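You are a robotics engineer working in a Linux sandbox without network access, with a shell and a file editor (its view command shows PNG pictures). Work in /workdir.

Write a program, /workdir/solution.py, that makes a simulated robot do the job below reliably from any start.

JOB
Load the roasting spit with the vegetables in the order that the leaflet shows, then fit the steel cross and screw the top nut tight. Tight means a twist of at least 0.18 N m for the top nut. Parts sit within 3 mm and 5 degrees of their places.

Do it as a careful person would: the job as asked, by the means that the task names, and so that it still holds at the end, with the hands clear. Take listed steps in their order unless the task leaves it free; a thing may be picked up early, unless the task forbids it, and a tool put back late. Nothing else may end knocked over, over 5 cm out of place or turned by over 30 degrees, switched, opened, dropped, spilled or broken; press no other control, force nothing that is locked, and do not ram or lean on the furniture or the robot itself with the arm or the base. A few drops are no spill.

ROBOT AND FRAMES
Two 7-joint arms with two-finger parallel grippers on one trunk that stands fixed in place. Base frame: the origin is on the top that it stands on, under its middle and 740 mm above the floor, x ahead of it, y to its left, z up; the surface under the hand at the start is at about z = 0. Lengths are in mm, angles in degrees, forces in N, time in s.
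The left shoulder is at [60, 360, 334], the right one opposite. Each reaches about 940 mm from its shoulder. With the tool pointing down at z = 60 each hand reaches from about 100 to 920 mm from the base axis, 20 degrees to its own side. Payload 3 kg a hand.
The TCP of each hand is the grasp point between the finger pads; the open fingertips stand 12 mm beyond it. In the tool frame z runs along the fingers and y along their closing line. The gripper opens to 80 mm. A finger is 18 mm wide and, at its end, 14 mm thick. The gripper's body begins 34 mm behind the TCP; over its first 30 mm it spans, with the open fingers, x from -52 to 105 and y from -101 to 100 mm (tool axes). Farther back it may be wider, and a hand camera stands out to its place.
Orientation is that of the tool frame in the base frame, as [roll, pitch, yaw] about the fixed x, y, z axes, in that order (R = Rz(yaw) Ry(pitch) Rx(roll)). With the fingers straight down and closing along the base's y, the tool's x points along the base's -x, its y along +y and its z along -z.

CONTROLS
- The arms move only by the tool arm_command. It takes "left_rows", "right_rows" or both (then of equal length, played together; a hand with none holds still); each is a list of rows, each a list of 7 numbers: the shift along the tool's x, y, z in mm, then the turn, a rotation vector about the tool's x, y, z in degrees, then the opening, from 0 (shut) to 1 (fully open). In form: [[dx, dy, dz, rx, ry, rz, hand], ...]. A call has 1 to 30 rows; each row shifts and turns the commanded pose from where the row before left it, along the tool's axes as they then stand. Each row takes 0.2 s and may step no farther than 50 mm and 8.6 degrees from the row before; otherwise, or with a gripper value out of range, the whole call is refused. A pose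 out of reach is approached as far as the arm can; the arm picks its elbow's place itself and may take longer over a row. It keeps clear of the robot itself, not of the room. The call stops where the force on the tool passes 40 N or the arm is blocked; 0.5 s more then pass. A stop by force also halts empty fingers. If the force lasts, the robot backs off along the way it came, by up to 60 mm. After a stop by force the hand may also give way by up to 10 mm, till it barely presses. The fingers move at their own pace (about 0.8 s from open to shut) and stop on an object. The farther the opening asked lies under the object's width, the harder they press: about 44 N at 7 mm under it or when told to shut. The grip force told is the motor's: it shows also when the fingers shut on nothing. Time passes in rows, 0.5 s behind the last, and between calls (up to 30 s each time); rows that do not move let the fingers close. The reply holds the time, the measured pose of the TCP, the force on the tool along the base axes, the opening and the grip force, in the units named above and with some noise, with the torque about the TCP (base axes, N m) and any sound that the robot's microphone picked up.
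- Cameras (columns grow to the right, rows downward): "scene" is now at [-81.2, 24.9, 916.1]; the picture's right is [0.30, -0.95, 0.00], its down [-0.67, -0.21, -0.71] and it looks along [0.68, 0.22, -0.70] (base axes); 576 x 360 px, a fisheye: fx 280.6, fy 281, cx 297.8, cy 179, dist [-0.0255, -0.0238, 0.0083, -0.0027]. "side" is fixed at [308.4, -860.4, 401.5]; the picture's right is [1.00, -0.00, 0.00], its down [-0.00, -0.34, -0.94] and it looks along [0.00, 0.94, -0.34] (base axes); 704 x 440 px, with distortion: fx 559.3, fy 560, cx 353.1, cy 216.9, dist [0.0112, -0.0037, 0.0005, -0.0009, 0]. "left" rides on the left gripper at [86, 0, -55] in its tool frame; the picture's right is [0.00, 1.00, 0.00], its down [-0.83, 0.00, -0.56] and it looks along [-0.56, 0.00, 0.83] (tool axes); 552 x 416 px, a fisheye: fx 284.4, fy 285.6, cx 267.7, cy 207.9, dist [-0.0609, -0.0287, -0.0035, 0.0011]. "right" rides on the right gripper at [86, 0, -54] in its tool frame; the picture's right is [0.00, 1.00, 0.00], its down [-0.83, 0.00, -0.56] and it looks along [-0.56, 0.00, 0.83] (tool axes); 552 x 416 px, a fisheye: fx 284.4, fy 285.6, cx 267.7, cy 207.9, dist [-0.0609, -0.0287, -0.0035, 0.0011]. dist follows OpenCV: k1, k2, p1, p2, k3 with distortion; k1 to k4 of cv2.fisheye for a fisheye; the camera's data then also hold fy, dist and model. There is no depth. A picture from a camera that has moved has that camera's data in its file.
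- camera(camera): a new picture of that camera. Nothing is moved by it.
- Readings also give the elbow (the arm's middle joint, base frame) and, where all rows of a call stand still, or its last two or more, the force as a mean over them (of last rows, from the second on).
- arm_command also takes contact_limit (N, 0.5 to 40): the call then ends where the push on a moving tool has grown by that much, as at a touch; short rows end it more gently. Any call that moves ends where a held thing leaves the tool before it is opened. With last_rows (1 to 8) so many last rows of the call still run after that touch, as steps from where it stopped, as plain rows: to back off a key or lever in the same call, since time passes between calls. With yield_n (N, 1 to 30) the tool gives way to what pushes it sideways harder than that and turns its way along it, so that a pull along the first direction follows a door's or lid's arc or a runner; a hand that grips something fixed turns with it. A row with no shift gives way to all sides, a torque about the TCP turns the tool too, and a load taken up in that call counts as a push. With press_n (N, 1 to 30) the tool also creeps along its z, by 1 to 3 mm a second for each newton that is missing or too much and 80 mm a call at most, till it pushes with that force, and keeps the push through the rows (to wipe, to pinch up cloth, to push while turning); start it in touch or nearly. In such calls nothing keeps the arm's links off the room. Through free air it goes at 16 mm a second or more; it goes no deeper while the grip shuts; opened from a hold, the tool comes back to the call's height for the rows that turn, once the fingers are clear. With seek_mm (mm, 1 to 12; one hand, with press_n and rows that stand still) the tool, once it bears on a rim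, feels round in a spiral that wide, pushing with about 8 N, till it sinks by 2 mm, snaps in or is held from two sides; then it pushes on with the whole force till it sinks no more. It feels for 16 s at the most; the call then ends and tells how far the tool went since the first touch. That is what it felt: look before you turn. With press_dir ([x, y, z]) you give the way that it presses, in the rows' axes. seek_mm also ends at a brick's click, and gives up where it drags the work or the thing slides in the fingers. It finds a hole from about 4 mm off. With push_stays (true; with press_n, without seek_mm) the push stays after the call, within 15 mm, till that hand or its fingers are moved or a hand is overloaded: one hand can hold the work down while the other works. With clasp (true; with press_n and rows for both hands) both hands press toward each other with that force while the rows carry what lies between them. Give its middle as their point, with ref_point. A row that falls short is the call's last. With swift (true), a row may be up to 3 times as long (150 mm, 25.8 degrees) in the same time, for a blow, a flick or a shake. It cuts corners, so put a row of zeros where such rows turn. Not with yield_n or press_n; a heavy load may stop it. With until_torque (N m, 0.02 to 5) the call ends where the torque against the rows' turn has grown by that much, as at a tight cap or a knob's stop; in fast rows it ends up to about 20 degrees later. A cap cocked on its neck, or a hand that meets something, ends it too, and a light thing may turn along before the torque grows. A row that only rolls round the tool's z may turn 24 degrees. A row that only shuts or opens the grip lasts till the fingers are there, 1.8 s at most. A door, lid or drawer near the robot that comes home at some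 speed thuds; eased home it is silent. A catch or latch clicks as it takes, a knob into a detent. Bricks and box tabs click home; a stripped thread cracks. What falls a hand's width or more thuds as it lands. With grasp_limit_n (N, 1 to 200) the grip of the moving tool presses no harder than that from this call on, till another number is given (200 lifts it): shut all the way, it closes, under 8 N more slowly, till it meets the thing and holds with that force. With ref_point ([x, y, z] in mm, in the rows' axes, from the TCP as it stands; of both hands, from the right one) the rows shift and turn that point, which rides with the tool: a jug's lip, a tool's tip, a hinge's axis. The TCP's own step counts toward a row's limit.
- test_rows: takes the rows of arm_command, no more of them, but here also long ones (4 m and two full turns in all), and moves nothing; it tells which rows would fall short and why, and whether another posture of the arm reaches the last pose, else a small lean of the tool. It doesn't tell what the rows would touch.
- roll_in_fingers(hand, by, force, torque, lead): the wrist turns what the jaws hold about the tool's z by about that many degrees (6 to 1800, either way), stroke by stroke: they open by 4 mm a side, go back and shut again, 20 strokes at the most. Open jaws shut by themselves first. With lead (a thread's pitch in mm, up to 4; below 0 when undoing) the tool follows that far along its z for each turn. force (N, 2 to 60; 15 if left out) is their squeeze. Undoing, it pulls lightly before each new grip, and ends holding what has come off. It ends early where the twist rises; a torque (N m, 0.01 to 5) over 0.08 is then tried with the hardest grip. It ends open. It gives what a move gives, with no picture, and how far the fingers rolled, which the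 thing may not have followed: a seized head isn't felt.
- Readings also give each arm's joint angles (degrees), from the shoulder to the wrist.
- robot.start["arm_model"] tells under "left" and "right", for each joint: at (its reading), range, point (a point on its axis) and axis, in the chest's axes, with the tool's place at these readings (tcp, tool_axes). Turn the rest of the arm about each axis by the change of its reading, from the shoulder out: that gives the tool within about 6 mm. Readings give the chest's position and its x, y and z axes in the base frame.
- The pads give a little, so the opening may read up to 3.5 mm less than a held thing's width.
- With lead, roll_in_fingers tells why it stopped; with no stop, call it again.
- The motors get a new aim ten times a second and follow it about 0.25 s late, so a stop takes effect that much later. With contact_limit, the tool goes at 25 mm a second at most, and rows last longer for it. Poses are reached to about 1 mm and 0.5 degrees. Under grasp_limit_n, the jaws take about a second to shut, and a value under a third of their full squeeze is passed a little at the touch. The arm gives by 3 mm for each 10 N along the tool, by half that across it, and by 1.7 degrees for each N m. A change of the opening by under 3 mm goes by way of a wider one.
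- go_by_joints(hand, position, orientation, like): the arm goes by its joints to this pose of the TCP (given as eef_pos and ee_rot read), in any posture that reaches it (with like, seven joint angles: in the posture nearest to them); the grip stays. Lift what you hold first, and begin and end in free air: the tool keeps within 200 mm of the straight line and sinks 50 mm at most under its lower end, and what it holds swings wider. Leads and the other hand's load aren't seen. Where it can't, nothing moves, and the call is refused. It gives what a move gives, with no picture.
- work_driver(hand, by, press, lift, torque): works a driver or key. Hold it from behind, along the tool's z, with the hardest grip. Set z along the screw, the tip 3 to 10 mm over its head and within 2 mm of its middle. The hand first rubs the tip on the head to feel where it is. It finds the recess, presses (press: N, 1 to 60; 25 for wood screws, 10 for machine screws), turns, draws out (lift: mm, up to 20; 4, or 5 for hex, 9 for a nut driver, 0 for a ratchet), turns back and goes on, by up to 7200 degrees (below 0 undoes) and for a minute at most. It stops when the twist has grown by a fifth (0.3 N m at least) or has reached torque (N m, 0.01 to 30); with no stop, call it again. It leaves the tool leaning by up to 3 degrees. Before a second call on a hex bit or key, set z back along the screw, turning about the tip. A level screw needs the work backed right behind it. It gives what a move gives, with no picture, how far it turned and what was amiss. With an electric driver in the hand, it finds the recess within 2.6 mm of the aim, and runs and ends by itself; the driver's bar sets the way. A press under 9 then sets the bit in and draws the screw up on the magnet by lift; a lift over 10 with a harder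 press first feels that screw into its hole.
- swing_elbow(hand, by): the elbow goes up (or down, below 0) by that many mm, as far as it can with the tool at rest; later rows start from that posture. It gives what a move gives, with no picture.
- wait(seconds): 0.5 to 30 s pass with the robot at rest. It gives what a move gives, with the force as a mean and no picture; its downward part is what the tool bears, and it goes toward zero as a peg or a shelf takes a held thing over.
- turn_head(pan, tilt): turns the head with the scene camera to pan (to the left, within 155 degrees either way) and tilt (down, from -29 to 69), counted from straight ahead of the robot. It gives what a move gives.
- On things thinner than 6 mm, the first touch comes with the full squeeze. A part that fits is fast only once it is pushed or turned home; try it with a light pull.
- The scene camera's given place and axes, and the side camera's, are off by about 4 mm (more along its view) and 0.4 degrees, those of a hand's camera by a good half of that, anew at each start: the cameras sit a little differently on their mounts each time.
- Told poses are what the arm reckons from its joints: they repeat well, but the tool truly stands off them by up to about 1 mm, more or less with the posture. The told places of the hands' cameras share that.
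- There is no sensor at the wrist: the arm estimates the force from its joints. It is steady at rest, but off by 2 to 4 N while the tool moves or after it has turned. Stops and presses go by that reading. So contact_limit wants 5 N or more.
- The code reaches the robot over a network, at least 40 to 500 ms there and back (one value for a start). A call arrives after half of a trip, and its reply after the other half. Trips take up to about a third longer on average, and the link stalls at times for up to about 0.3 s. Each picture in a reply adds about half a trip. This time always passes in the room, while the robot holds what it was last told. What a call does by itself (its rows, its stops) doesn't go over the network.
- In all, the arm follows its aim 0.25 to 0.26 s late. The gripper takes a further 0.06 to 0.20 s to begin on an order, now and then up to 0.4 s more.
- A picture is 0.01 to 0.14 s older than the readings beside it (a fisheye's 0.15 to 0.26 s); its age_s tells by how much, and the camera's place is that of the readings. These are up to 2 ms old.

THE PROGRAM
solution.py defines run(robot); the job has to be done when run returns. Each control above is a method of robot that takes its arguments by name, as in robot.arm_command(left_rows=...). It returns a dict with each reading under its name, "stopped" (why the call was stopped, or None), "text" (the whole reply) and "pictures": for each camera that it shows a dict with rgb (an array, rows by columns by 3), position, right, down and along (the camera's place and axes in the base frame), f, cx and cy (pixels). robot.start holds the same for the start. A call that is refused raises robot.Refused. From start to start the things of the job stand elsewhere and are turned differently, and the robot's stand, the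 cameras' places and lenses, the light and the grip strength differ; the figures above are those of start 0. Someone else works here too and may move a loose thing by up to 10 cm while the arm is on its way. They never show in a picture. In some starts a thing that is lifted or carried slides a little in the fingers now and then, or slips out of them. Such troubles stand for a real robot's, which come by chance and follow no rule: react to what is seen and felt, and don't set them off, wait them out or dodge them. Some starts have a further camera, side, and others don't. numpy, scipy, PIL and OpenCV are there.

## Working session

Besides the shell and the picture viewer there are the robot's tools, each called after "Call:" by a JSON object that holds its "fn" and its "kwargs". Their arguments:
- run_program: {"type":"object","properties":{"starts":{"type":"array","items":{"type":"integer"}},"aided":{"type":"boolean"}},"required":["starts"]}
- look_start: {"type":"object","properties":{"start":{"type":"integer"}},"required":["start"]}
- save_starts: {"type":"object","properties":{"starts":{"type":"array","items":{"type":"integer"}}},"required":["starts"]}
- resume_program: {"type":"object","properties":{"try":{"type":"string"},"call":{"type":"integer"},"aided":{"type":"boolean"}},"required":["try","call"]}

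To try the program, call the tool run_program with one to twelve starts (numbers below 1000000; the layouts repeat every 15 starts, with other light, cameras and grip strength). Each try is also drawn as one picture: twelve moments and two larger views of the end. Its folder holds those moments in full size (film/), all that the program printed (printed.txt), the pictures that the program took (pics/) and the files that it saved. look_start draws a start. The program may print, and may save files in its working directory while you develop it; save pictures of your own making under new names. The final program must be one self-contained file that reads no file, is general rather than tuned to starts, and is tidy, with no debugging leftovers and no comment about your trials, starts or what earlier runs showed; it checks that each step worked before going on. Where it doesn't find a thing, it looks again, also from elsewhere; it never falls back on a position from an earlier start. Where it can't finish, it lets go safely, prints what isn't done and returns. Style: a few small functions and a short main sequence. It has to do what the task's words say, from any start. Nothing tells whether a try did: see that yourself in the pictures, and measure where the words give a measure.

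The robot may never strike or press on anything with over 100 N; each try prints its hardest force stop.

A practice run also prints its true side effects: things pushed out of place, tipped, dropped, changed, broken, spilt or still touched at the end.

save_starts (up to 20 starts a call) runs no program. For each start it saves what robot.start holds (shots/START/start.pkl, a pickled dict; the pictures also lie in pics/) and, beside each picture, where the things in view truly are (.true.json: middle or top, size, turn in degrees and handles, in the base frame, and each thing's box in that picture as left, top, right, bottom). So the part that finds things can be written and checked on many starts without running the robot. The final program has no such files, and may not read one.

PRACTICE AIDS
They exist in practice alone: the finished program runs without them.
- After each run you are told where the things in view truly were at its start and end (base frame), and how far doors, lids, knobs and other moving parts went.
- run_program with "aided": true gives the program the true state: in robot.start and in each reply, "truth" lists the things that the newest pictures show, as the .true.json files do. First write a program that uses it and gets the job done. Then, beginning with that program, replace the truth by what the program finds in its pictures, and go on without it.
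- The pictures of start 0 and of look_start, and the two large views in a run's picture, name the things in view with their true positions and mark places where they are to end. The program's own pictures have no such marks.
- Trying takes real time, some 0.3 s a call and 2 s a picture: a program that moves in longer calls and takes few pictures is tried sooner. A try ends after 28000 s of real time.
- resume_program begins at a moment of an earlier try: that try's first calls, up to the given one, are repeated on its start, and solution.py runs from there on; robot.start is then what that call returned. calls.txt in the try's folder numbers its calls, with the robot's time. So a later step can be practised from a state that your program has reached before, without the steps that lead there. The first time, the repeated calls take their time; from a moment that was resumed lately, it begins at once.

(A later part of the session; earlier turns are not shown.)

Call:
{"fn": "run_program", "kwargs": {"starts": [84,85,86,87,88,89,90,91,92,93,94,95]}}

```text
start 84: the program ran to its end; ended at 1274 s after 698 calls; force stops 0; side effects: none; picture: runs/033_start84/film.png
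truly, at the start (base frame, mm): spit pan middle [270.0, 177.0, 88.0], turned -81.0 degrees; post sleeve middle [395.0, -168.0, 101.0], turned -94.0 degrees; skewer middle [407.0, -3.0, 81.0], turned -94.0 degrees; new potato middle [205.0, 362.0, 27.0], turned -86.0 degrees; carrot chunk middle [279.0, 365.0, 22.0], turned -86.0 degrees; red onion middle [353.0, 368.0, 25.0], turned -86.0 degrees; skewer middle [405.0, -43.0, 81.0], turned -94.0 degrees; red onion middle [341.0, 443.0, 25.0], turned -6.0 degrees; carrot chunk middle [267.0, 440.0, 22.0], turned -6.0 degrees; new potato middle [193.0, 438.0, 27.0], turned -6.0 degrees; skewer middle [402.0, -83.0, 81.0], turned -94.0 degrees; new potato middle [193.0, 514.0, 27.0], turned 74.0 degrees; carrot chunk middle [267.0, 517.0, 22.0], turned 74.0 degrees; red onion middle [341.0, 519.0, 25.0], turned 74.0 degrees; skewer middle [399.0, -123.0, 81.0], turned -94.0 degrees; red onion middle [329.0, 595.0, 25.0], turned 154.0 degrees
truly, at the end (base frame, mm): spit pan middle [270.0, 177.0, 88.0], turned -81.0 degrees; post sleeve middle [269.0, 177.0, 79.0], turned -66.0 degrees; skewer middle [316.0, 143.0, 87.0], turned 39.0 degrees; new potato middle [223.0, 212.0, 56.0], turned 113.0 degrees; carrot chunk middle [223.0, 212.0, 89.0], turned -67.0 degrees; red onion middle [223.0, 212.0, 120.0], turned 130.0 degrees; skewer middle [223.0, 212.0, 87.0], turned 9.0 degrees; red onion middle [316.0, 143.0, 120.0], turned -45.0 degrees; carrot chunk middle [316.0, 143.0, 89.0], turned -58.0 degrees; new potato middle [235.0, 132.0, 118.0], turned -131.0 degrees; skewer middle [304.0, 224.0, 87.0], turned 163.0 degrees; new potato middle [304.0, 224.0, 118.0], turned 66.0 degrees; carrot chunk middle [237.0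, 131.0, 85.0], turned -92.0 degrees; red onion middle [236.0, 131.0, 54.0], turned -92.0 degrees; skewer middle [235.0, 131.0, 87.0], turned -37.0 degrees; red onion middle [303.0, 224.0, 54.0], turned 175.0 degrees
skewer: it does not go home
onion: things are not where they were seen before
cross: it does not go home
cross: it does not go home
Done: the spit is loaded and its nut is tight.

start 85: the program ran to its end; ended at 1028 s after 718 calls; force stops 0; side effects: none; picture: runs/033_start85/film.png
truly, at the start (base frame, mm): spit pan middle [299.0, -22.0, 88.0], turned -105.0 degrees; post sleeve middle [394.0, -362.0, 101.0], turned -97.0 degrees; skewer middle [415.0, -198.0, 81.0], turned -97.0 degrees; new potato middle [266.0, 193.0, 27.0], turned -80.0 degrees; carrot chunk middle [339.0, 203.0, 22.0], turned -80.0 degrees; red onion middle [413.0, 213.0, 25.0], turned -80.0 degrees; skewer middle [410.0, -237.0, 81.0], turned -97.0 degrees; red onion middle [394.0, 287.0, 25.0], turned 0.0 degrees; carrot chunk middle [320.0, 277.0, 22.0], turned 0.0 degrees; new potato middle [247.0, 267.0, 27.0], turned 0.0 degrees; skewer middle [405.0, -277.0, 81.0], turned -97.0 degrees; new potato middle [239.0, 343.0, 27.0], turned 80.0 degrees; carrot chunk middle [313.0, 353.0, 22.0], turned 80.0 degrees; red onion middle [386.0, 363.0, 25.0], turned 80.0 degrees; skewer middle [401.0, -317.0, 81.0], turned -97.0 degrees; red onion middle [367.0, 437.0, 25.0], turned 160.0 degrees
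truly, at the end (base frame, mm): spit pan middle [299.0, -22.0, 88.0], turned -105.0 degrees; post sleeve middle [299.0, -23.0, 79.0], turned -61.0 degrees; skewer middle [350.0, 6.0, 87.0], turned -91.0 degrees; new potato middle [270.0, 29.0, 56.0], turned -21.0 degrees; carrot chunk middle [349.0, 6.0, 85.0], turned -139.0 degrees; red onion middle [351.0, 7.0, 54.0], turned 159.0 degrees; skewer middle [328.0, -73.0, 87.0], turned -24.0 degrees; red onion middle [248.0, -51.0, 54.0], turned 175.0 degrees; carrot chunk middle [271.0, 28.0, 89.0], turned 29.0 degrees; new potato middle [329.0, -73.0, 56.0], turned -16.0 degrees; skewer middle [271.0, 28.0, 87.0], turned -16.0 degrees; new potato middle [239.0, 343.0, 27.0], turned 80.0 degrees; carrot chunk middle [248.0, -50.0, 85.0], turned -40.0 degrees; red onion middle [386.0, 363.0, 25.0], turned 80.0 degrees; skewer middle [249.0, -51.0, 87.0], turned -61.0 degrees; red onion middle [367.0, 437.0, 25.0], turned 160.0 degrees
skewer: it slipped out of the fingers
onion: it slipped out of the fingers
carrot: it slipped out of the fingers
carrot: the left arm stopped short
carrot: the left arm stopped short
carrot: the left arm stopped short
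carrot: the left arm stopped short
carrot: the left arm stopped short
Stopped: the left arm stopped short. Not fitted: carrot, potato, onion, potato, onion, cross, nut

start 86: the program ran to its end; ended at 1160 s after 654 calls; force stops 0; side effects: none; picture: runs/033_start86/film.png
truly, at the start (base frame, mm): spit pan middle [320.0, -4.0, 88.0], turned -88.0 degrees; post sleeve middle [430.0, -340.0, 101.0], turned -87.0 degrees; skewer middle [422.0, -175.0, 81.0], turned -87.0 degrees; new potato middle [263.0, 180.0, 27.0], turned -79.0 degrees; carrot chunk middle [336.0, 191.0, 22.0], turned -79.0 degrees; red onion middle [410.0, 202.0, 25.0], turned -79.0 degrees; skewer middle [425.0, -215.0, 81.0], turned -87.0 degrees; red onion middle [390.0, 275.0, 25.0], turned 1.0 degrees; carrot chunk middle [317.0, 265.0, 22.0], turned 1.0 degrees; new potato middle [243.0, 254.0, 27.0], turned 1.0 degrees; skewer middle [427.0, -255.0, 81.0], turned -87.0 degrees; new potato middle [235.0, 330.0, 27.0], turned 81.0 degrees; carrot chunk middle [308.0, 341.0, 22.0], turned 81.0 degrees; red onion middle [382.0, 351.0, 25.0], turned 81.0 degrees; skewer middle [429.0, -295.0, 81.0], turned -87.0 degrees; red onion middle [362.0, 425.0, 25.0], turned 161.0 degrees
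truly, at the end (base frame, mm): spit pan middle [320.0, -4.0, 88.0], turned -88.0 degrees; post sleeve middle [320.0, -5.0, 79.0], turned -58.0 degrees; skewer middle [359.0, 38.0, 87.0], turned -88.0 degrees; new potato middle [277.0, 35.0, 56.0], turned -4.0 degrees; carrot chunk middle [359.0, 38.0, 85.0], turned -113.0 degrees; red onion middle [359.0, 38.0, 54.0], turned -92.0 degrees; skewer middle [277.0, 35.0, 87.0], turned 2.0 degrees; red onion middle [281.0, -48.0, 54.0], turned -86.0 degrees; carrot chunk middle [277.0, 35.0, 89.0], turned 48.0 degrees; new potato middle [362.0, -43.0, 56.0], turned 3.0 degrees; skewer middle [281.0, -47.0, 87.0], turned -44.0 degrees; new potato middle [359.0, 39.0, 118.0], turned -7.0 degrees; carrot chunk middle [281.0, -47.0, 85.0], turned -17.0 degrees; red onion middle [278.0, 34.0, 120.0], turned 113.0 degrees; skewer middle [362.0, -44.0, 87.0], turned 1.0 degrees; red onion middle [363.0, -44.0, 120.0], turned 130.0 degrees
onion: things are not where they were seen before
onion: it slipped out of the fingers
Done: the spit is loaded and its nut is tight.

start 87: the program ran to its end; ended at 1326 s after 639 calls; force stops 0; side effects: none; picture: runs/033_start87/film.png
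truly, at the start (base frame, mm): spit pan middle [313.0, 89.0, 88.0], turned -99.0 degrees; post sleeve middle [420.0, -246.0, 101.0], turned -100.0 degrees; skewer middle [450.0, -83.0, 81.0], turned -100.0 degrees; new potato middle [241.0, 283.0, 27.0], turned -83.0 degrees; carrot chunk middle [315.0, 289.0, 22.0], turned -83.0 degrees; red onion middle [389.0, 295.0, 25.0], turned -83.0 degrees; skewer middle [443.0, -123.0, 81.0], turned -100.0 degrees; red onion middle [374.0, 369.0, 25.0], turned -3.0 degrees; carrot chunk middle [300.0, 364.0, 22.0], turned -3.0 degrees; new potato middle [226.0, 358.0, 27.0], turned -3.0 degrees; skewer middle [436.0, -162.0, 81.0], turned -100.0 degrees; new potato middle [223.0, 434.0, 27.0], turned 77.0 degrees; carrot chunk middle [297.0, 440.0, 22.0], turned 77.0 degrees; red onion middle [370.0, 446.0, 25.0], turned 77.0 degrees; skewer middle [430.0, -201.0, 81.0], turned -100.0 degrees; red onion middle [355.0, 520.0, 25.0], turned 157.0 degrees
truly, at the end (base frame, mm): spit pan middle [313.0, 89.0, 88.0], turned -99.0 degrees; post sleeve middle [314.0, 89.0, 79.0], turned -55.0 degrees; skewer middle [266.0, 56.0, 87.0], turned -115.0 degrees; new potato middle [279.0, 137.0, 56.0], turned -92.0 degrees; carrot chunk middle [359.0, 123.0, 85.0], turned -138.0 degrees; red onion middle [267.0, 55.0, 54.0], turned 163.0 degrees; skewer middle [360.0, 123.0, 87.0], turned -146.0 degrees; red onion middle [347.0, 41.0, 120.0], turned -41.0 degrees; carrot chunk middle [280.0, 137.0, 89.0], turned -13.0 degrees; new potato middle [346.0, 42.0, 56.0], turned -73.0 degrees; skewer middle [279.0, 136.0, 87.0], turned -69.0 degrees; new potato middle [267.0, 57.0, 118.0], turned -38.0 degrees; carrot chunk middle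 [346.0, 41.0, 89.0], turned 5.0 degrees; red onion middle [280.0, 136.0, 120.0], turned 68.0 degrees; skewer middle [347.0, 42.0, 87.0], turned -10.0 degrees; red onion middle [360.0, 123.0, 54.0], turned 42.0 degrees
potato: things are not where they were seen before
Done: the spit is loaded and its nut is tight.

start 88: the program ran to its end; ended at 1476 s after 781 calls; force stops 0; side effects: none; picture: runs/033_start88/film.png
truly, at the start (base frame, mm): spit pan middle [264.0, -7.0, 88.0], turned -89.0 degrees; post sleeve middle [404.0, -377.0, 101.0], turned -104.0 degrees; skewer middle [444.0, -216.0, 81.0], turned -104.0 degrees; new potato middle [238.0, 170.0, 27.0], turned -97.0 degrees; carrot chunk middle [311.0, 158.0, 22.0], turned -97.0 degrees; red onion middle [384.0, 146.0, 25.0], turned -97.0 degrees; skewer middle [435.0, -255.0, 81.0], turned -104.0 degrees; red onion middle [388.0, 222.0, 25.0], turned -17.0 degrees; carrot chunk middle [315.0, 234.0, 22.0], turned -17.0 degrees; new potato middle [242.0, 246.0, 27.0], turned -17.0 degrees; skewer middle [426.0, -294.0, 81.0], turned -104.0 degrees; new potato middle [257.0, 321.0, 27.0], turned 63.0 degrees; carrot chunk middle [330.0, 309.0, 22.0], turned 63.0 degrees; red onion middle [403.0, 296.0, 25.0], turned 63.0 degrees; skewer middle [416.0, -333.0, 81.0], turned -104.0 degrees; red onion middle [407.0, 373.0, 25.0], turned 143.0 degrees
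truly, at the end (base frame, mm): spit pan middle [264.0, -7.0, 88.0], turned -89.0 degrees; post sleeve middle [264.0, -7.0, 79.0], turned -59.0 degrees; skewer middle [306.0, -48.0, 87.0], turned -151.0 degrees; new potato middle [222.0, 32.0, 56.0], turned -96.0 degrees; carrot chunk middle [304.0, 34.0, 85.0], turned -171.0 degrees; red onion middle [304.0, 34.0, 54.0], turned 175.0 degrees; skewer middle [304.0, 34.0, 87.0], turned -44.0 degrees; red onion middle [224.0, -49.0, 54.0], turned -90.0 degrees; carrot chunk middle [221.0, 32.0, 89.0], turned 24.0 degrees; new potato middle [306.0, -48.0, 56.0], turned -1.0 degrees; skewer middle [222.0, 33.0, 87.0], turned 0.0 degrees; new potato middle [305.0, 35.0, 118.0], turned -11.0 degrees; carrot chunk middle [224.0, -49.0, 85.0], turned -18.0 degrees; red onion middle [221.0, 33.0, 120.0], turned 66.0 degrees; skewer middle [224.0, -49.0, 87.0], turned -44.0 degrees; red onion middle [307.0, -49.0, 120.0], turned 114.0 degrees
skewer: it slipped out of the fingers
potato: it slipped out of the fingers
Done: the spit is loaded and its nut is tight.

start 89: the program ran to its end; ended at 985 s after 560 calls; force stops 0; side effects: none; picture: runs/033_start89/film.png
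truly, at the start (base frame, mm): spit pan middle [275.0, -15.0, 88.0], turned -100.0 degrees; post sleeve middle [406.0, -389.0, 101.0], turned -87.0 degrees; skewer middle [399.0, -223.0, 81.0], turned -87.0 degrees; new potato middle [219.0, 187.0, 27.0], turned -96.0 degrees; carrot chunk middle [292.0, 176.0, 22.0], turned -96.0 degrees; red onion middle [365.0, 165.0, 25.0], turned -96.0 degrees; skewer middle [401.0, -263.0, 81.0], turned -87.0 degrees; red onion middle [367.0, 241.0, 25.0], turned -16.0 degrees; carrot chunk middle [294.0, 252.0, 22.0], turned -16.0 degrees; new potato middle [221.0, 263.0, 27.0], turned -16.0 degrees; skewer middle [403.0, -303.0, 81.0], turned -87.0 degrees; new potato middle [235.0, 338.0, 27.0], turned 64.0 degrees; carrot chunk middle [309.0, 327.0, 22.0], turned 64.0 degrees; red onion middle [382.0, 316.0, 25.0], turned 64.0 degrees; skewer middle [405.0, -343.0, 81.0], turned -87.0 degrees; red onion middle [384.0, 392.0, 25.0], turned 144.0 degrees
truly, at the end (base frame, mm): spit pan middle [275.0, -15.0, 88.0], turned -100.0 degrees; post sleeve middle [275.0, -16.0, 79.0], turned 50.0 degrees; skewer middle [323.0, 18.0, 87.0], turned -70.0 degrees; new potato middle [243.0, 32.0, 56.0], turned -90.0 degrees; carrot chunk middle [323.0, 19.0, 85.0], turned -166.0 degrees; red onion middle [323.0, 18.0, 54.0], turned -179.0 degrees; skewer middle [242.0, 33.0, 87.0], turned -11.0 degrees; red onion middle [227.0, -48.0, 54.0], turned -101.0 degrees; carrot chunk middle [243.0, 32.0, 89.0], turned 18.0 degrees; new potato middle [309.0, -62.0, 56.0], turned -11.0 degrees; skewer middle [228.0, -48.0, 87.0], turned -115.0 degrees; new potato middle [322.0, 18.0, 118.0], turned -32.0 degrees; carrot chunk middle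 [227.0, -49.0, 85.0], turned -33.0 degrees; red onion middle [382.0, 316.0, 25.0], turned 64.0 degrees; skewer middle [309.0, -62.0, 87.0], turned 50.0 degrees; red onion middle [243.0, 31.0, 120.0], turned 134.0 degrees
potato: it slipped out of the fingers
Stopped: no potato is to be found within reach. Not fitted: potato, onion, cross, nut

start 90: the program ran to its end; ended at 1138 s after 589 calls; force stops 0; side effects: none; picture: runs/033_start90/film.png
truly, at the start (base frame, mm): spit pan middle [282.0, -10.0, 88.0], turned -91.0 degrees; post sleeve middle [427.0, -395.0, 101.0], turned -88.0 degrees; skewer middle [423.0, -229.0, 81.0], turned -88.0 degrees; new potato middle [190.0, 220.0, 27.0], turned -108.0 degrees; carrot chunk middle [259.0, 194.0, 22.0], turned -108.0 degrees; red onion middle [329.0, 168.0, 25.0], turned -108.0 degrees; skewer middle [424.0, -269.0, 81.0], turned -88.0 degrees; red onion middle [347.0, 242.0, 25.0], turned -28.0 degrees; carrot chunk middle [278.0, 268.0, 22.0], turned -28.0 degrees; new potato middle [208.0, 294.0, 27.0], turned -28.0 degrees; skewer middle [425.0, -309.0, 81.0], turned -88.0 degrees; new potato middle [238.0, 365.0, 27.0], turned 52.0 degrees; carrot chunk middle [307.0, 338.0, 22.0], turned 52.0 degrees; red onion middle [376.0, 312.0, 25.0], turned 52.0 degrees; skewer middle [427.0, -349.0, 81.0], turned -88.0 degrees; red onion middle [395.0, 386.0, 25.0], turned 132.0 degrees
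truly, at the end (base frame, mm): spit pan middle [282.0, -10.0, 88.0], turned -91.0 degrees; post sleeve middle [282.0, -10.0, 79.0], turned -61.0 degrees; skewer middle [323.0, 30.0, 87.0], turned -104.0 degrees; new potato middle [241.0, 31.0, 56.0], turned -95.0 degrees; carrot chunk middle [322.0, 30.0, 85.0], turned -158.0 degrees; red onion middle [322.0, 30.0, 54.0], turned 176.0 degrees; skewer middle [241.0, 31.0, 87.0], turned -15.0 degrees; red onion middle [241.0, 32.0, 120.0], turned 18.0 degrees; carrot chunk middle [241.0, 32.0, 89.0], turned 1.0 degrees; new potato middle [321.0, -51.0, 56.0], turned -25.0 degrees; skewer middle [240.0, -51.0, 87.0], turned -45.0 degrees; new potato middle [322.0, 30.0, 118.0], turned 128.0 degrees; carrot chunk middle [240.0, -51.0, 85.0], turned -23.0 degrees; red onion middle [321.0, -53.0, 120.0], turned 35.0 degrees; skewer middle [322.0, -52.0, 87.0], turned 12.0 degrees; red onion middle [240.0, -52.0, 54.0], turned 61.0 degrees
Done: the spit is loaded and its nut is tight.

start 91: the program ran to its end; ended at 1069 s after 584 calls; force stops 0; side effects: none; picture: runs/033_start91/film.png
truly, at the start (base frame, mm): spit pan middle [271.0, -25.0, 88.0], turned -99.0 degrees; post sleeve middle [389.0, -399.0, 101.0], turned -97.0 degrees; skewer middle [410.0, -235.0, 81.0], turned -97.0 degrees; new potato middle [177.0, 232.0, 27.0], turned -114.0 degrees; carrot chunk middle [244.0, 200.0, 22.0], turned -114.0 degrees; red onion middle [311.0, 168.0, 25.0], turned -114.0 degrees; skewer middle [405.0, -275.0, 81.0], turned -97.0 degrees; red onion middle [335.0, 240.0, 25.0], turned -34.0 degrees; carrot chunk middle [269.0, 272.0, 22.0], turned -34.0 degrees; new potato middle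 [202.0, 304.0, 27.0], turned -34.0 degrees; skewer middle [401.0, -314.0, 81.0], turned -97.0 degrees; new potato middle [238.0, 372.0, 27.0], turned 46.0 degrees; carrot chunk middle [305.0, 339.0, 22.0], turned 46.0 degrees; red onion middle [371.0, 307.0, 25.0], turned 46.0 degrees; skewer middle [396.0, -354.0, 81.0], turned -97.0 degrees; red onion middle [396.0, 379.0, 25.0], turned 126.0 degrees
truly, at the end (base frame, mm): spit pan middle [271.0, -25.0, 88.0], turned -99.0 degrees; post sleeve middle [270.0, -25.0, 79.0], turned -54.0 degrees; skewer middle [318.0, 9.0, 87.0], turned -84.0 degrees; new potato middle [238.0, 23.0, 56.0], turned -110.0 degrees; carrot chunk middle [318.0, 8.0, 85.0], turned -167.0 degrees; red onion middle [319.0, 9.0, 54.0], turned 178.0 degrees; skewer middle [237.0, 23.0, 87.0], turned 51.0 degrees; red onion middle [225.0, -58.0, 54.0], turned -103.0 degrees; carrot chunk middle [237.0, 22.0, 89.0], turned 17.0 degrees; new potato middle [305.0, -71.0, 56.0], turned -55.0 degrees; skewer middle [224.0, -58.0, 87.0], turned -56.0 degrees; new potato middle [318.0, 9.0, 118.0], turned 112.0 degrees; carrot chunk middle [225.0, -58.0, 85.0], turned -33.0 degrees; red onion middle [306.0, -72.0, 120.0], turned 83.0 degrees; skewer middle [305.0, -72.0, 87.0], turned -10.0 degrees; red onion middle [237.0, 22.0, 120.0], turned 43.0 degrees
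Done: the spit is loaded and its nut is tight.

start 92: the program ran to its end; ended at 1249 s after 613 calls; force stops 0; side effects: none; picture: runs/033_start92/film.png
truly, at the start (base frame, mm): spit pan middle [342.0, -23.0, 88.0], turned -88.0 degrees; post sleeve middle [405.0, -348.0, 101.0], turned -100.0 degrees; skewer middle [435.0, -185.0, 81.0], turned -100.0 degrees; new potato middle [240.0, 178.0, 27.0], turned -99.0 degrees; carrot chunk middle [313.0, 163.0, 22.0], turned -99.0 degrees; red onion middle [386.0, 148.0, 25.0], turned -99.0 degrees; skewer middle [428.0, -225.0, 81.0], turned -100.0 degrees; red onion middle [392.0, 224.0, 25.0], turned -19.0 degrees; carrot chunk middle [319.0, 239.0, 22.0], turned -19.0 degrees; new potato middle [247.0, 253.0, 27.0], turned -19.0 degrees; skewer middle [421.0, -264.0, 81.0], turned -100.0 degrees; new potato middle [265.0, 328.0, 27.0], turned 61.0 degrees; carrot chunk middle [337.0, 313.0, 22.0], turned 61.0 degrees; red onion middle [410.0, 298.0, 25.0], turned 61.0 degrees; skewer middle [414.0, -304.0, 81.0], turned -100.0 degrees; red onion middle [416.0, 374.0, 25.0], turned 141.0 degrees
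truly, at the end (base frame, mm): spit pan middle [342.0, -23.0, 88.0], turned -88.0 degrees; post sleeve middle [341.0, -24.0, 79.0], turned -73.0 degrees; skewer middle [381.0, 19.0, 87.0], turned -118.0 degrees; new potato middle [299.0, 17.0, 56.0], turned -81.0 degrees; carrot chunk middle [380.0, 19.0, 85.0], turned -111.0 degrees; red onion middle [380.0, 19.0, 54.0], turned -171.0 degrees; skewer middle [299.0, 16.0, 87.0], turned 1.0 degrees; red onion middle [301.0, -66.0, 54.0], turned -92.0 degrees; carrot chunk middle [299.0, 16.0, 89.0], turned 28.0 degrees; new potato middle [383.0, -63.0, 56.0], turned -3.0 degrees; skewer middle [302.0, -66.0, 87.0], turned -45.0 degrees; new potato middle [380.0, 20.0, 118.0], turned 82.0 degrees; carrot chunk middle [301.0, -66.0, 85.0], turned -25.0 degrees; red onion middle [384.0, -65.0, 120.0], turned 48.0 degrees; skewer middle [383.0, -63.0, 87.0], turned 0.0 degrees; red onion middle [299.0, 15.0, 120.0], turned 160.0 degrees
potato: things are not where they were seen before
Done: the spit is loaded and its nut is tight.

start 93: the program ran to its end; ended at 1297 s after 671 calls; force stops 0; side effects: none; picture: runs/033_start93/film.png
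truly, at the start (base frame, mm): spit pan middle [287.0, -13.0, 88.0], turned -81.0 degrees; post sleeve middle [413.0, -355.0, 101.0], turned -81.0 degrees; skewer middle [390.0, -191.0, 81.0], turned -81.0 degrees; new potato middle [242.0, 223.0, 27.0], turned -102.0 degrees; carrot chunk middle [314.0, 205.0, 22.0], turned -102.0 degrees; red onion middle [386.0, 188.0, 25.0], turned -102.0 degrees; skewer middle [396.0, -231.0, 81.0], turned -81.0 degrees; red onion middle [395.0, 263.0, 25.0], turned -22.0 degrees; carrot chunk middle [323.0, 281.0, 22.0], turned -22.0 degrees; new potato middle [251.0, 299.0, 27.0], turned -22.0 degrees; skewer middle [402.0, -270.0, 81.0], turned -81.0 degrees; new potato middle [273.0, 372.0, 27.0], turned 58.0 degrees; carrot chunk middle [345.0, 354.0, 22.0], turned 58.0 degrees; red onion middle [416.0, 336.0, 25.0], turned 58.0 degrees; skewer middle [408.0, -310.0, 81.0], turned -81.0 degrees; red onion middle [426.0, 412.0, 25.0], turned 138.0 degrees
truly, at the end (base frame, mm): spit pan middle [287.0, -13.0, 88.0], turned -81.0 degrees; post sleeve middle [288.0, -13.0, 79.0], turned -96.0 degrees; skewer middle [321.0, 34.0, 87.0], turned -96.0 degrees; new potato middle [255.0, -60.0, 118.0], turned -59.0 degrees; carrot chunk middle [321.0, 34.0, 85.0], turned -95.0 degrees; red onion middle [255.0, -59.0, 54.0], turned -166.0 degrees; skewer middle [241.0, 21.0, 87.0], turned -51.0 degrees; red onion middle [334.0, -47.0, 120.0], turned -26.0 degrees; carrot chunk middle [242.0, 22.0, 89.0], turned 81.0 degrees; new potato middle [242.0, 21.0, 56.0], turned 1.0 degrees; skewer middle [254.0, -60.0, 87.0], turned -81.0 degrees; new potato middle [334.0, -46.0, 56.0], turned 80.0 degrees; carrot chunk middle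 [255.0, -59.0, 85.0], turned -9.0 degrees; red onion middle [241.0, 21.0, 120.0], turned 82.0 degrees; skewer middle [334.0, -46.0, 87.0], turned 84.0 degrees; red onion middle [321.0, 34.0, 54.0], turned 79.0 degrees
potato: it slipped out of the fingers
Done: the spit is loaded and its nut is tight.

start 94: the program ran to its end; ended at 1298 s after 605 calls; force stops 0; side effects: none; picture: runs/033_start94/film.png
truly, at the start (base frame, mm): spit pan middle [261.0, -20.0, 88.0], turned -83.0 degrees; post sleeve middle [425.0, -258.0, 101.0], turned -91.0 degrees; skewer middle [428.0, -93.0, 81.0], turned -91.0 degrees; new potato middle [259.0, 167.0, 27.0], turned -85.0 degrees; carrot chunk middle [333.0, 170.0, 22.0], turned -85.0 degrees; red onion middle [407.0, 174.0, 25.0], turned -85.0 degrees; skewer middle [428.0, -133.0, 81.0], turned -91.0 degrees; red onion middle [395.0, 249.0, 25.0], turned -5.0 degrees; carrot chunk middle [321.0, 246.0, 22.0], turned -5.0 degrees; new potato middle [247.0, 243.0, 27.0], turned -5.0 degrees; skewer middle [427.0, -173.0, 81.0], turned -91.0 degrees; new potato middle [247.0, 319.0, 27.0], turned 75.0 degrees; carrot chunk middle [321.0, 322.0, 22.0], turned 75.0 degrees; red onion middle [395.0, 325.0, 25.0], turned 75.0 degrees; skewer middle [427.0, -213.0, 81.0], turned -91.0 degrees; red onion middle [383.0, 400.0, 25.0], turned 155.0 degrees
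truly, at the end (base frame, mm): spit pan middle [261.0, -20.0, 88.0], turned -83.0 degrees; post sleeve middle [261.0, -21.0, 79.0], turned -52.0 degrees; skewer middle [296.0, 26.0, 87.0], turned -67.0 degrees; new potato middle [216.0, 16.0, 56.0], turned -77.0 degrees; carrot chunk middle [296.0, 26.0, 85.0], turned -140.0 degrees; red onion middle [296.0, 26.0, 54.0], turned -165.0 degrees; skewer middle [215.0, 15.0, 87.0], turned 6.0 degrees; red onion middle [227.0, -66.0, 54.0], turned -89.0 degrees; carrot chunk middle [216.0, 15.0, 89.0], turned -11.0 degrees; new potato middle [307.0, -56.0, 56.0], turned 0.0 degrees; skewer middle [226.0, -66.0, 87.0], turned -39.0 degrees; new potato middle [296.0, 26.0, 118.0], turned -8.0 degrees; carrot chunk middle [227.0, -66.0, 85.0], turned -18.0 degrees; red onion middle [216.0, 15.0, 120.0], turned 81.0 degrees; skewer middle [307.0, -56.0, 87.0], turned 6.0 degrees; red onion middle [308.0, -56.0, 120.0], turned 131.0 degrees
carrot: things are not where they were seen before
Done: the spit is loaded and its nut is tight.

start 95: the program ran to its end; ended at 555 s after 293 calls; force stops 0; side effects: none; picture: runs/033_start95/film.png
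truly, at the start (base frame, mm): spit pan middle [349.0, -20.0, 88.0], turned -100.0 degrees; post sleeve middle [439.0, -380.0, 101.0], turned -87.0 degrees; skewer middle [432.0, -215.0, 81.0], turned -87.0 degrees; new potato middle [293.0, 169.0, 27.0], turned -90.0 degrees; carrot chunk middle [367.0, 167.0, 22.0], turned -90.0 degrees; red onion middle [441.0, 164.0, 25.0], turned -90.0 degrees; skewer middle [434.0, -255.0, 81.0], turned -87.0 degrees; red onion middle [434.0, 240.0, 25.0], turned -10.0 degrees; carrot chunk middle [360.0, 243.0, 22.0], turned -10.0 degrees; new potato middle [286.0, 245.0, 27.0], turned -10.0 degrees; skewer middle [436.0, -295.0, 81.0], turned -87.0 degrees; new potato middle [291.0, 321.0, 27.0], turned 70.0 degrees; carrot chunk middle [365.0, 319.0, 22.0], turned 70.0 degrees; red onion middle [439.0, 316.0, 25.0], turned 70.0 degrees; skewer middle [438.0, -334.0, 81.0], turned -87.0 degrees; red onion middle [433.0, 392.0, 25.0], turned 150.0 degrees
truly, at the end (base frame, mm): spit pan middle [349.0, -20.0, 88.0], turned -100.0 degrees; post sleeve middle [349.0, -20.0, 79.0], turned -70.0 degrees; skewer middle [393.0, -146.0, 3.0], turned 73.0 degrees; new potato middle [293.0, 169.0, 27.0], turned -90.0 degrees; carrot chunk middle [367.0, 167.0, 22.0], turned -90.0 degrees; red onion middle [441.0, 164.0, 25.0], turned -90.0 degrees; skewer middle [397.0, 13.0, 87.0], turned -56.0 degrees; red onion middle [434.0, 240.0, 25.0], turned -10.0 degrees; carrot chunk middle [360.0, 243.0, 22.0], turned -10.0 degrees; new potato middle [286.0, 245.0, 27.0], turned -10.0 degrees; skewer middle [317.0, 28.0, 87.0], turned -11.0 degrees; new potato middle [291.0, 321.0, 27.0], turned 70.0 degrees; carrot chunk middle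 [365.0, 319.0, 22.0], turned 70.0 degrees; red onion middle [439.0, 316.0, 25.0], turned 70.0 degrees; skewer middle [301.0, -53.0, 87.0], turned -40.0 degrees; red onion middle [433.0, 392.0, 25.0], turned 150.0 degrees
skewer: it slipped out of the fingers
Stopped: no skewer is to be found within reach. Not fitted: skewer, onion, potato, onion, potato, carrot, carrot, carrot, carrot, potato, onion, potato, onion, cross, nut
```

View /workdir/runs/033_start85/film.png

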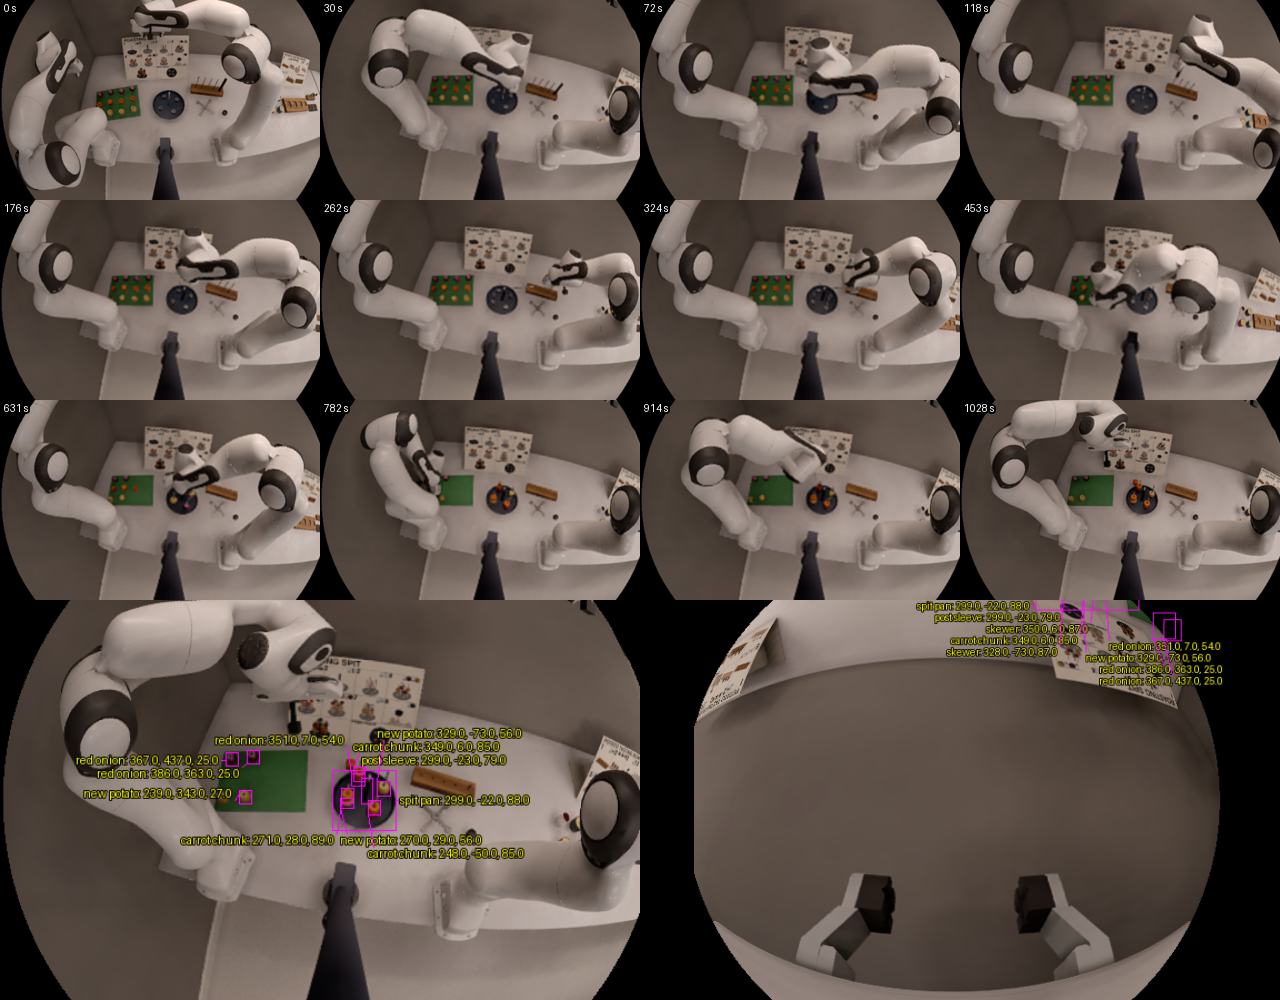

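View /workdir/runs/033_start89/film.png

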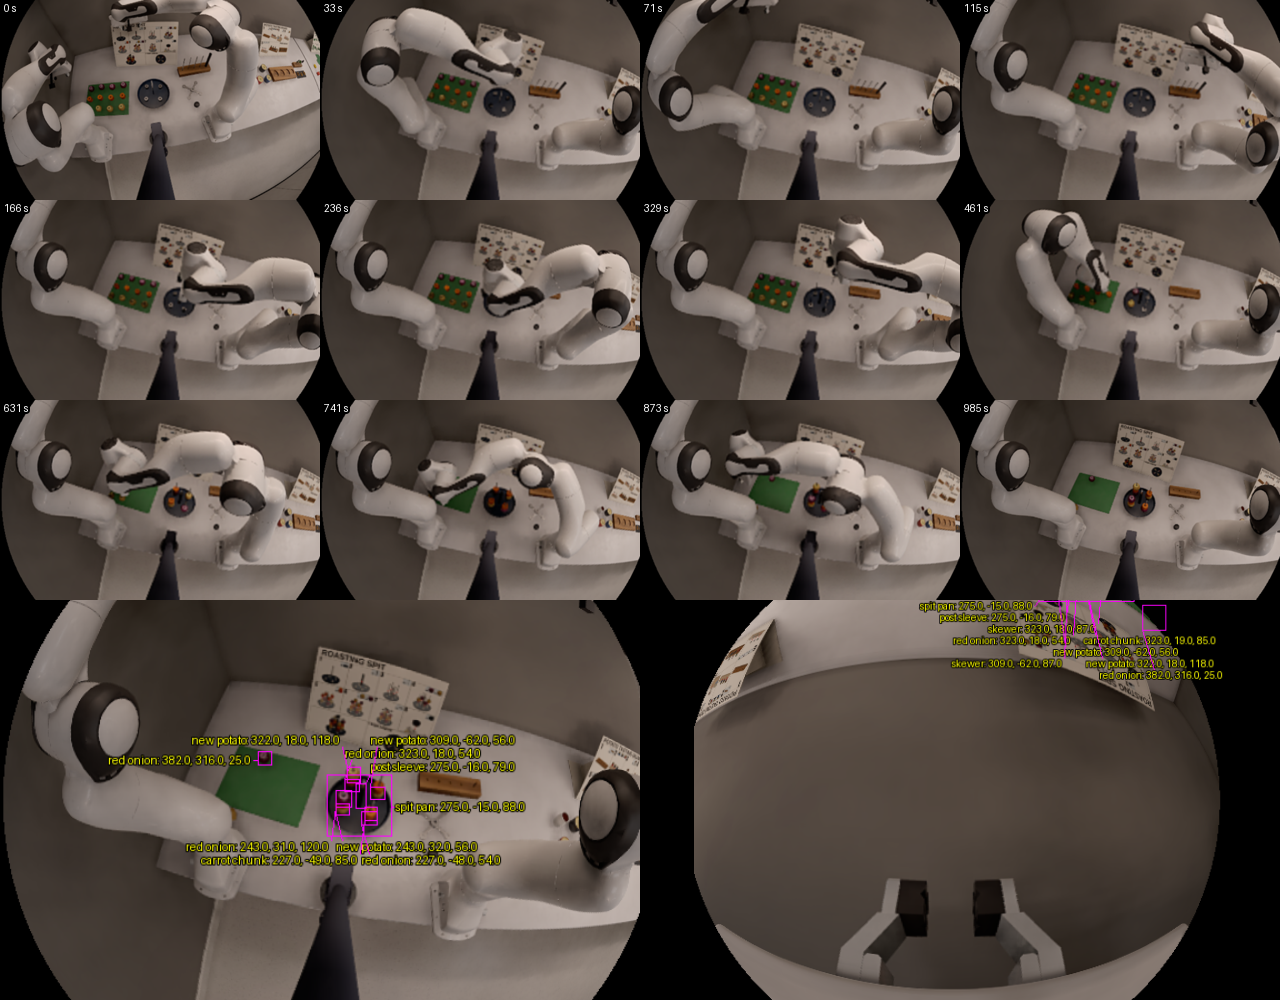

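View /workdir/runs/033_start95/film.png

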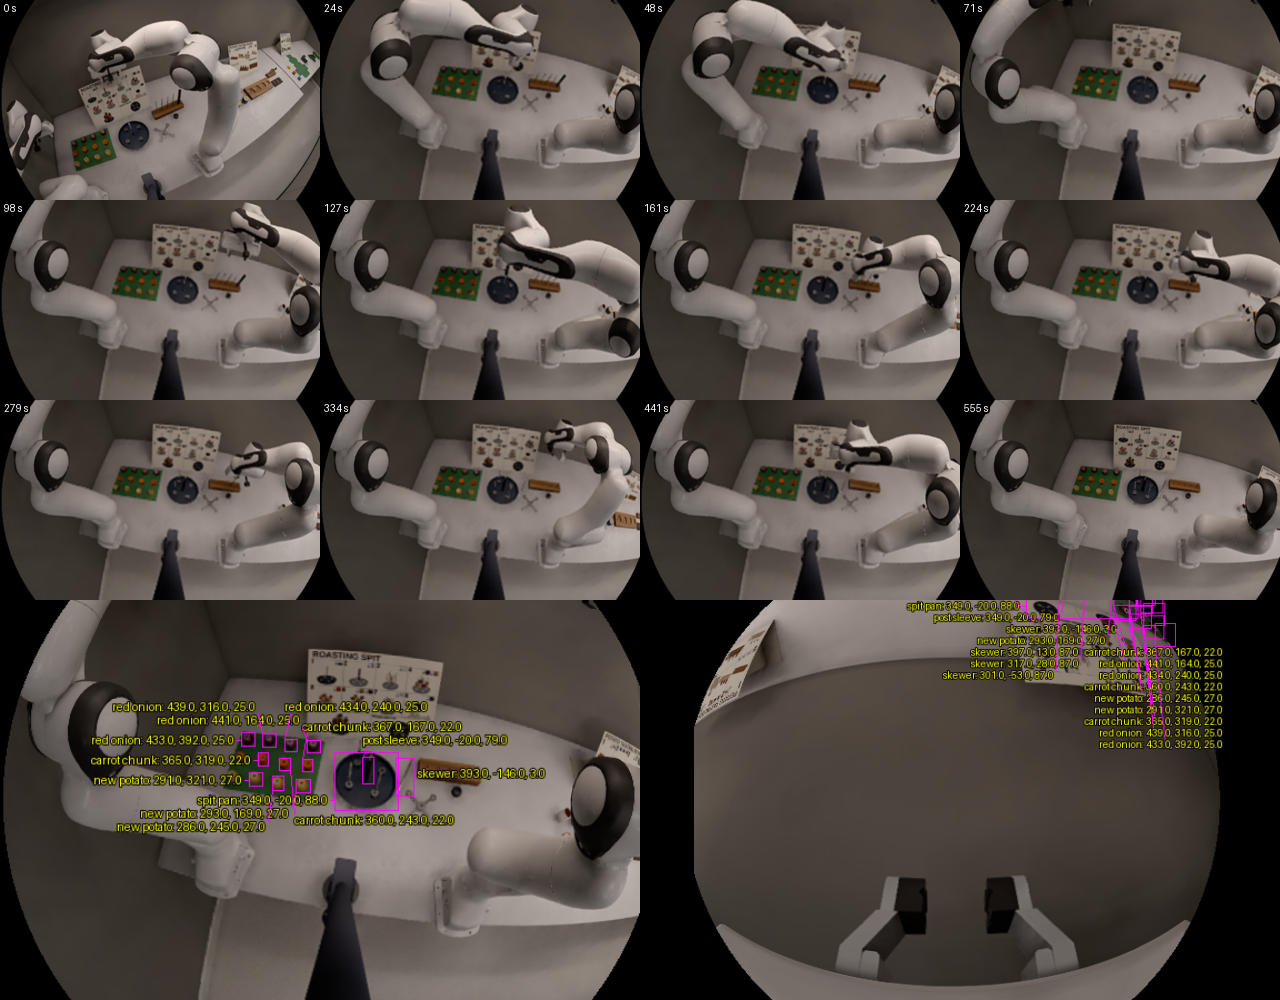

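```bash
cd /workdir; ls runs/033_start85; ls runs/033_start85/pics | tail -5; tail -150 runs/033_start85/calls.txt | cut -c1-200
```

```text
calls.txt
film
film.png
pics
printed.txt
solution.py
584_left.png
591_left.json
591_left.png
599_left.json
599_left.png
543 843.9 s arm_command
544 846.3 s arm_command
545 848.6 s arm_command
546 851.0 s arm_command
547 851.7 s go_by_joints
548 854.9 s arm_command
549 854.9 s camera
550 858.3 s arm_command
551 862.4 s arm_command
552 863.4 s arm_command
553 866.2 s arm_command
554 867.7 s arm_command
555 869.1 s arm_command
556 870.4 s arm_command
557 871.8 s arm_command
558 873.1 s arm_command
559 873.3 s test_rows
560 873.4 s test_rows
561 873.5 s test_rows
562 873.5 s test_rows
563 873.6 s test_rows
564 877.7 s test_rows
565 881.5 s test_rows
566 881.9 s test_rows
567 882.1 s test_rows
568 882.5 s test_rows
569 882.9 s test_rows
570 883.0 s test_rows
571 883.2 s test_rows
572 884.6 s arm_command
573 885.9 s arm_command
574 888.3 s arm_command
575 891.0 s arm_command
576 892.8 s arm_command
577 894.2 s arm_command
578 895.5 s arm_command
579 897.0 s arm_command
580 898.3 s arm_command
581 898.5 s test_rows
582 898.6 s test_rows
583 898.6 s test_rows
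584 898.7 s test_rows
585 898.8 s test_rows
586 902.9 s test_rows
587 907.5 s test_rows
588 907.9 s test_rows
589 908.1 s test_rows
590 908.6 s test_rows
591 909.0 s test_rows
592 909.2 s test_rows
593 909.3 s test_rows
594 910.7 s arm_command
595 912.1 s arm_command
596 914.5 s arm_command
597 917.1 s arm_command
598 918.9 s arm_command
599 920.4 s arm_command
600 921.7 s arm_command
601 923.1 s arm_command
602 924.4 s arm_command
603 924.6 s test_rows
604 924.7 s test_rows
605 924.8 s test_rows
606 924.8 s test_rows
607 924.9 s test_rows
608 928.4 s test_rows
609 931.8 s test_rows
610 932.2 s test_rows
611 932.3 s test_rows
612 932.8 s test_rows
613 933.1 s test_rows
614 933.3 s test_rows
615 933.5 s test_rows
616 934.8 s arm_command
617 936.2 s arm_command
618 938.6 s arm_command
619 941.3 s arm_command
620 943.1 s arm_command
621 944.6 s arm_command
622 946.0 s arm_command
623 947.4 s arm_command
624 948.7 s arm_command
625 948.9 s test_rows
626 949.0 s test_rows
627 949.0 s test_rows
628 949.1 s test_rows
629 949.1 s test_rows
630 952.5 s test_rows
631 955.8 s test_rows
632 956.3 s test_rows
633 956.4 s test_rows
634 956.9 s test_rows
635 957.3 s test_rows
636 957.5 s test_rows
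637 957.7 s test_rows
638 959.2 s arm_command
639 960.6 s arm_command
640 963.0 s arm_command
641 965.9 s arm_command
642 967.7 s arm_command
643 969.1 s arm_command
644 970.5 s arm_command
645 971.9 s arm_command
646 973.2 s arm_command
647 973.4 s test_rows
648 973.5 s test_rows
649 973.5 s test_rows
650 973.6 s test_rows
651 973.7 s test_rows
652 976.4 s test_rows
653 980.6 s test_rows
654 981.0 s test_rows
655 981.2 s test_rows
656 981.6 s test_rows
657 982.1 s test_rows
658 982.3 s test_rows
659 982.5 s test_rows
660 983.9 s arm_command
661 985.3 s arm_command
662 987.7 s arm_command
663 990.5 s arm_command
664 992.3 s arm_command
665 993.7 s arm_command
666 995.0 s arm_command
667 996.4 s arm_command
668 997.8 s arm_command
669 997.9 s test_rows
670 998.0 s test_rows
671 998.1 s test_rows
672 998.1 s test_rows
673 998.2 s test_rows
674 1002.0 s test_rows
675 1007.1 s test_rows
676 1007.5 s test_rows
677 1007.7 s test_rows
678 1008.1 s test_rows
679 1008.5 s test_rows
680 1008.7 s test_rows
681 1008.9 s test_rows
682 1010.4 s arm_command
683 1011.7 s arm_command
684 1014.1 s arm_command
685 1016.9 s arm_command
686 1018.6 s arm_command
687 1020.0 s arm_command
688 1021.4 s arm_command
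689 1023.8 s arm_command
690 1024.8 s arm_command
691 1026.4 s arm_command
692 1028.0 s arm_command
```

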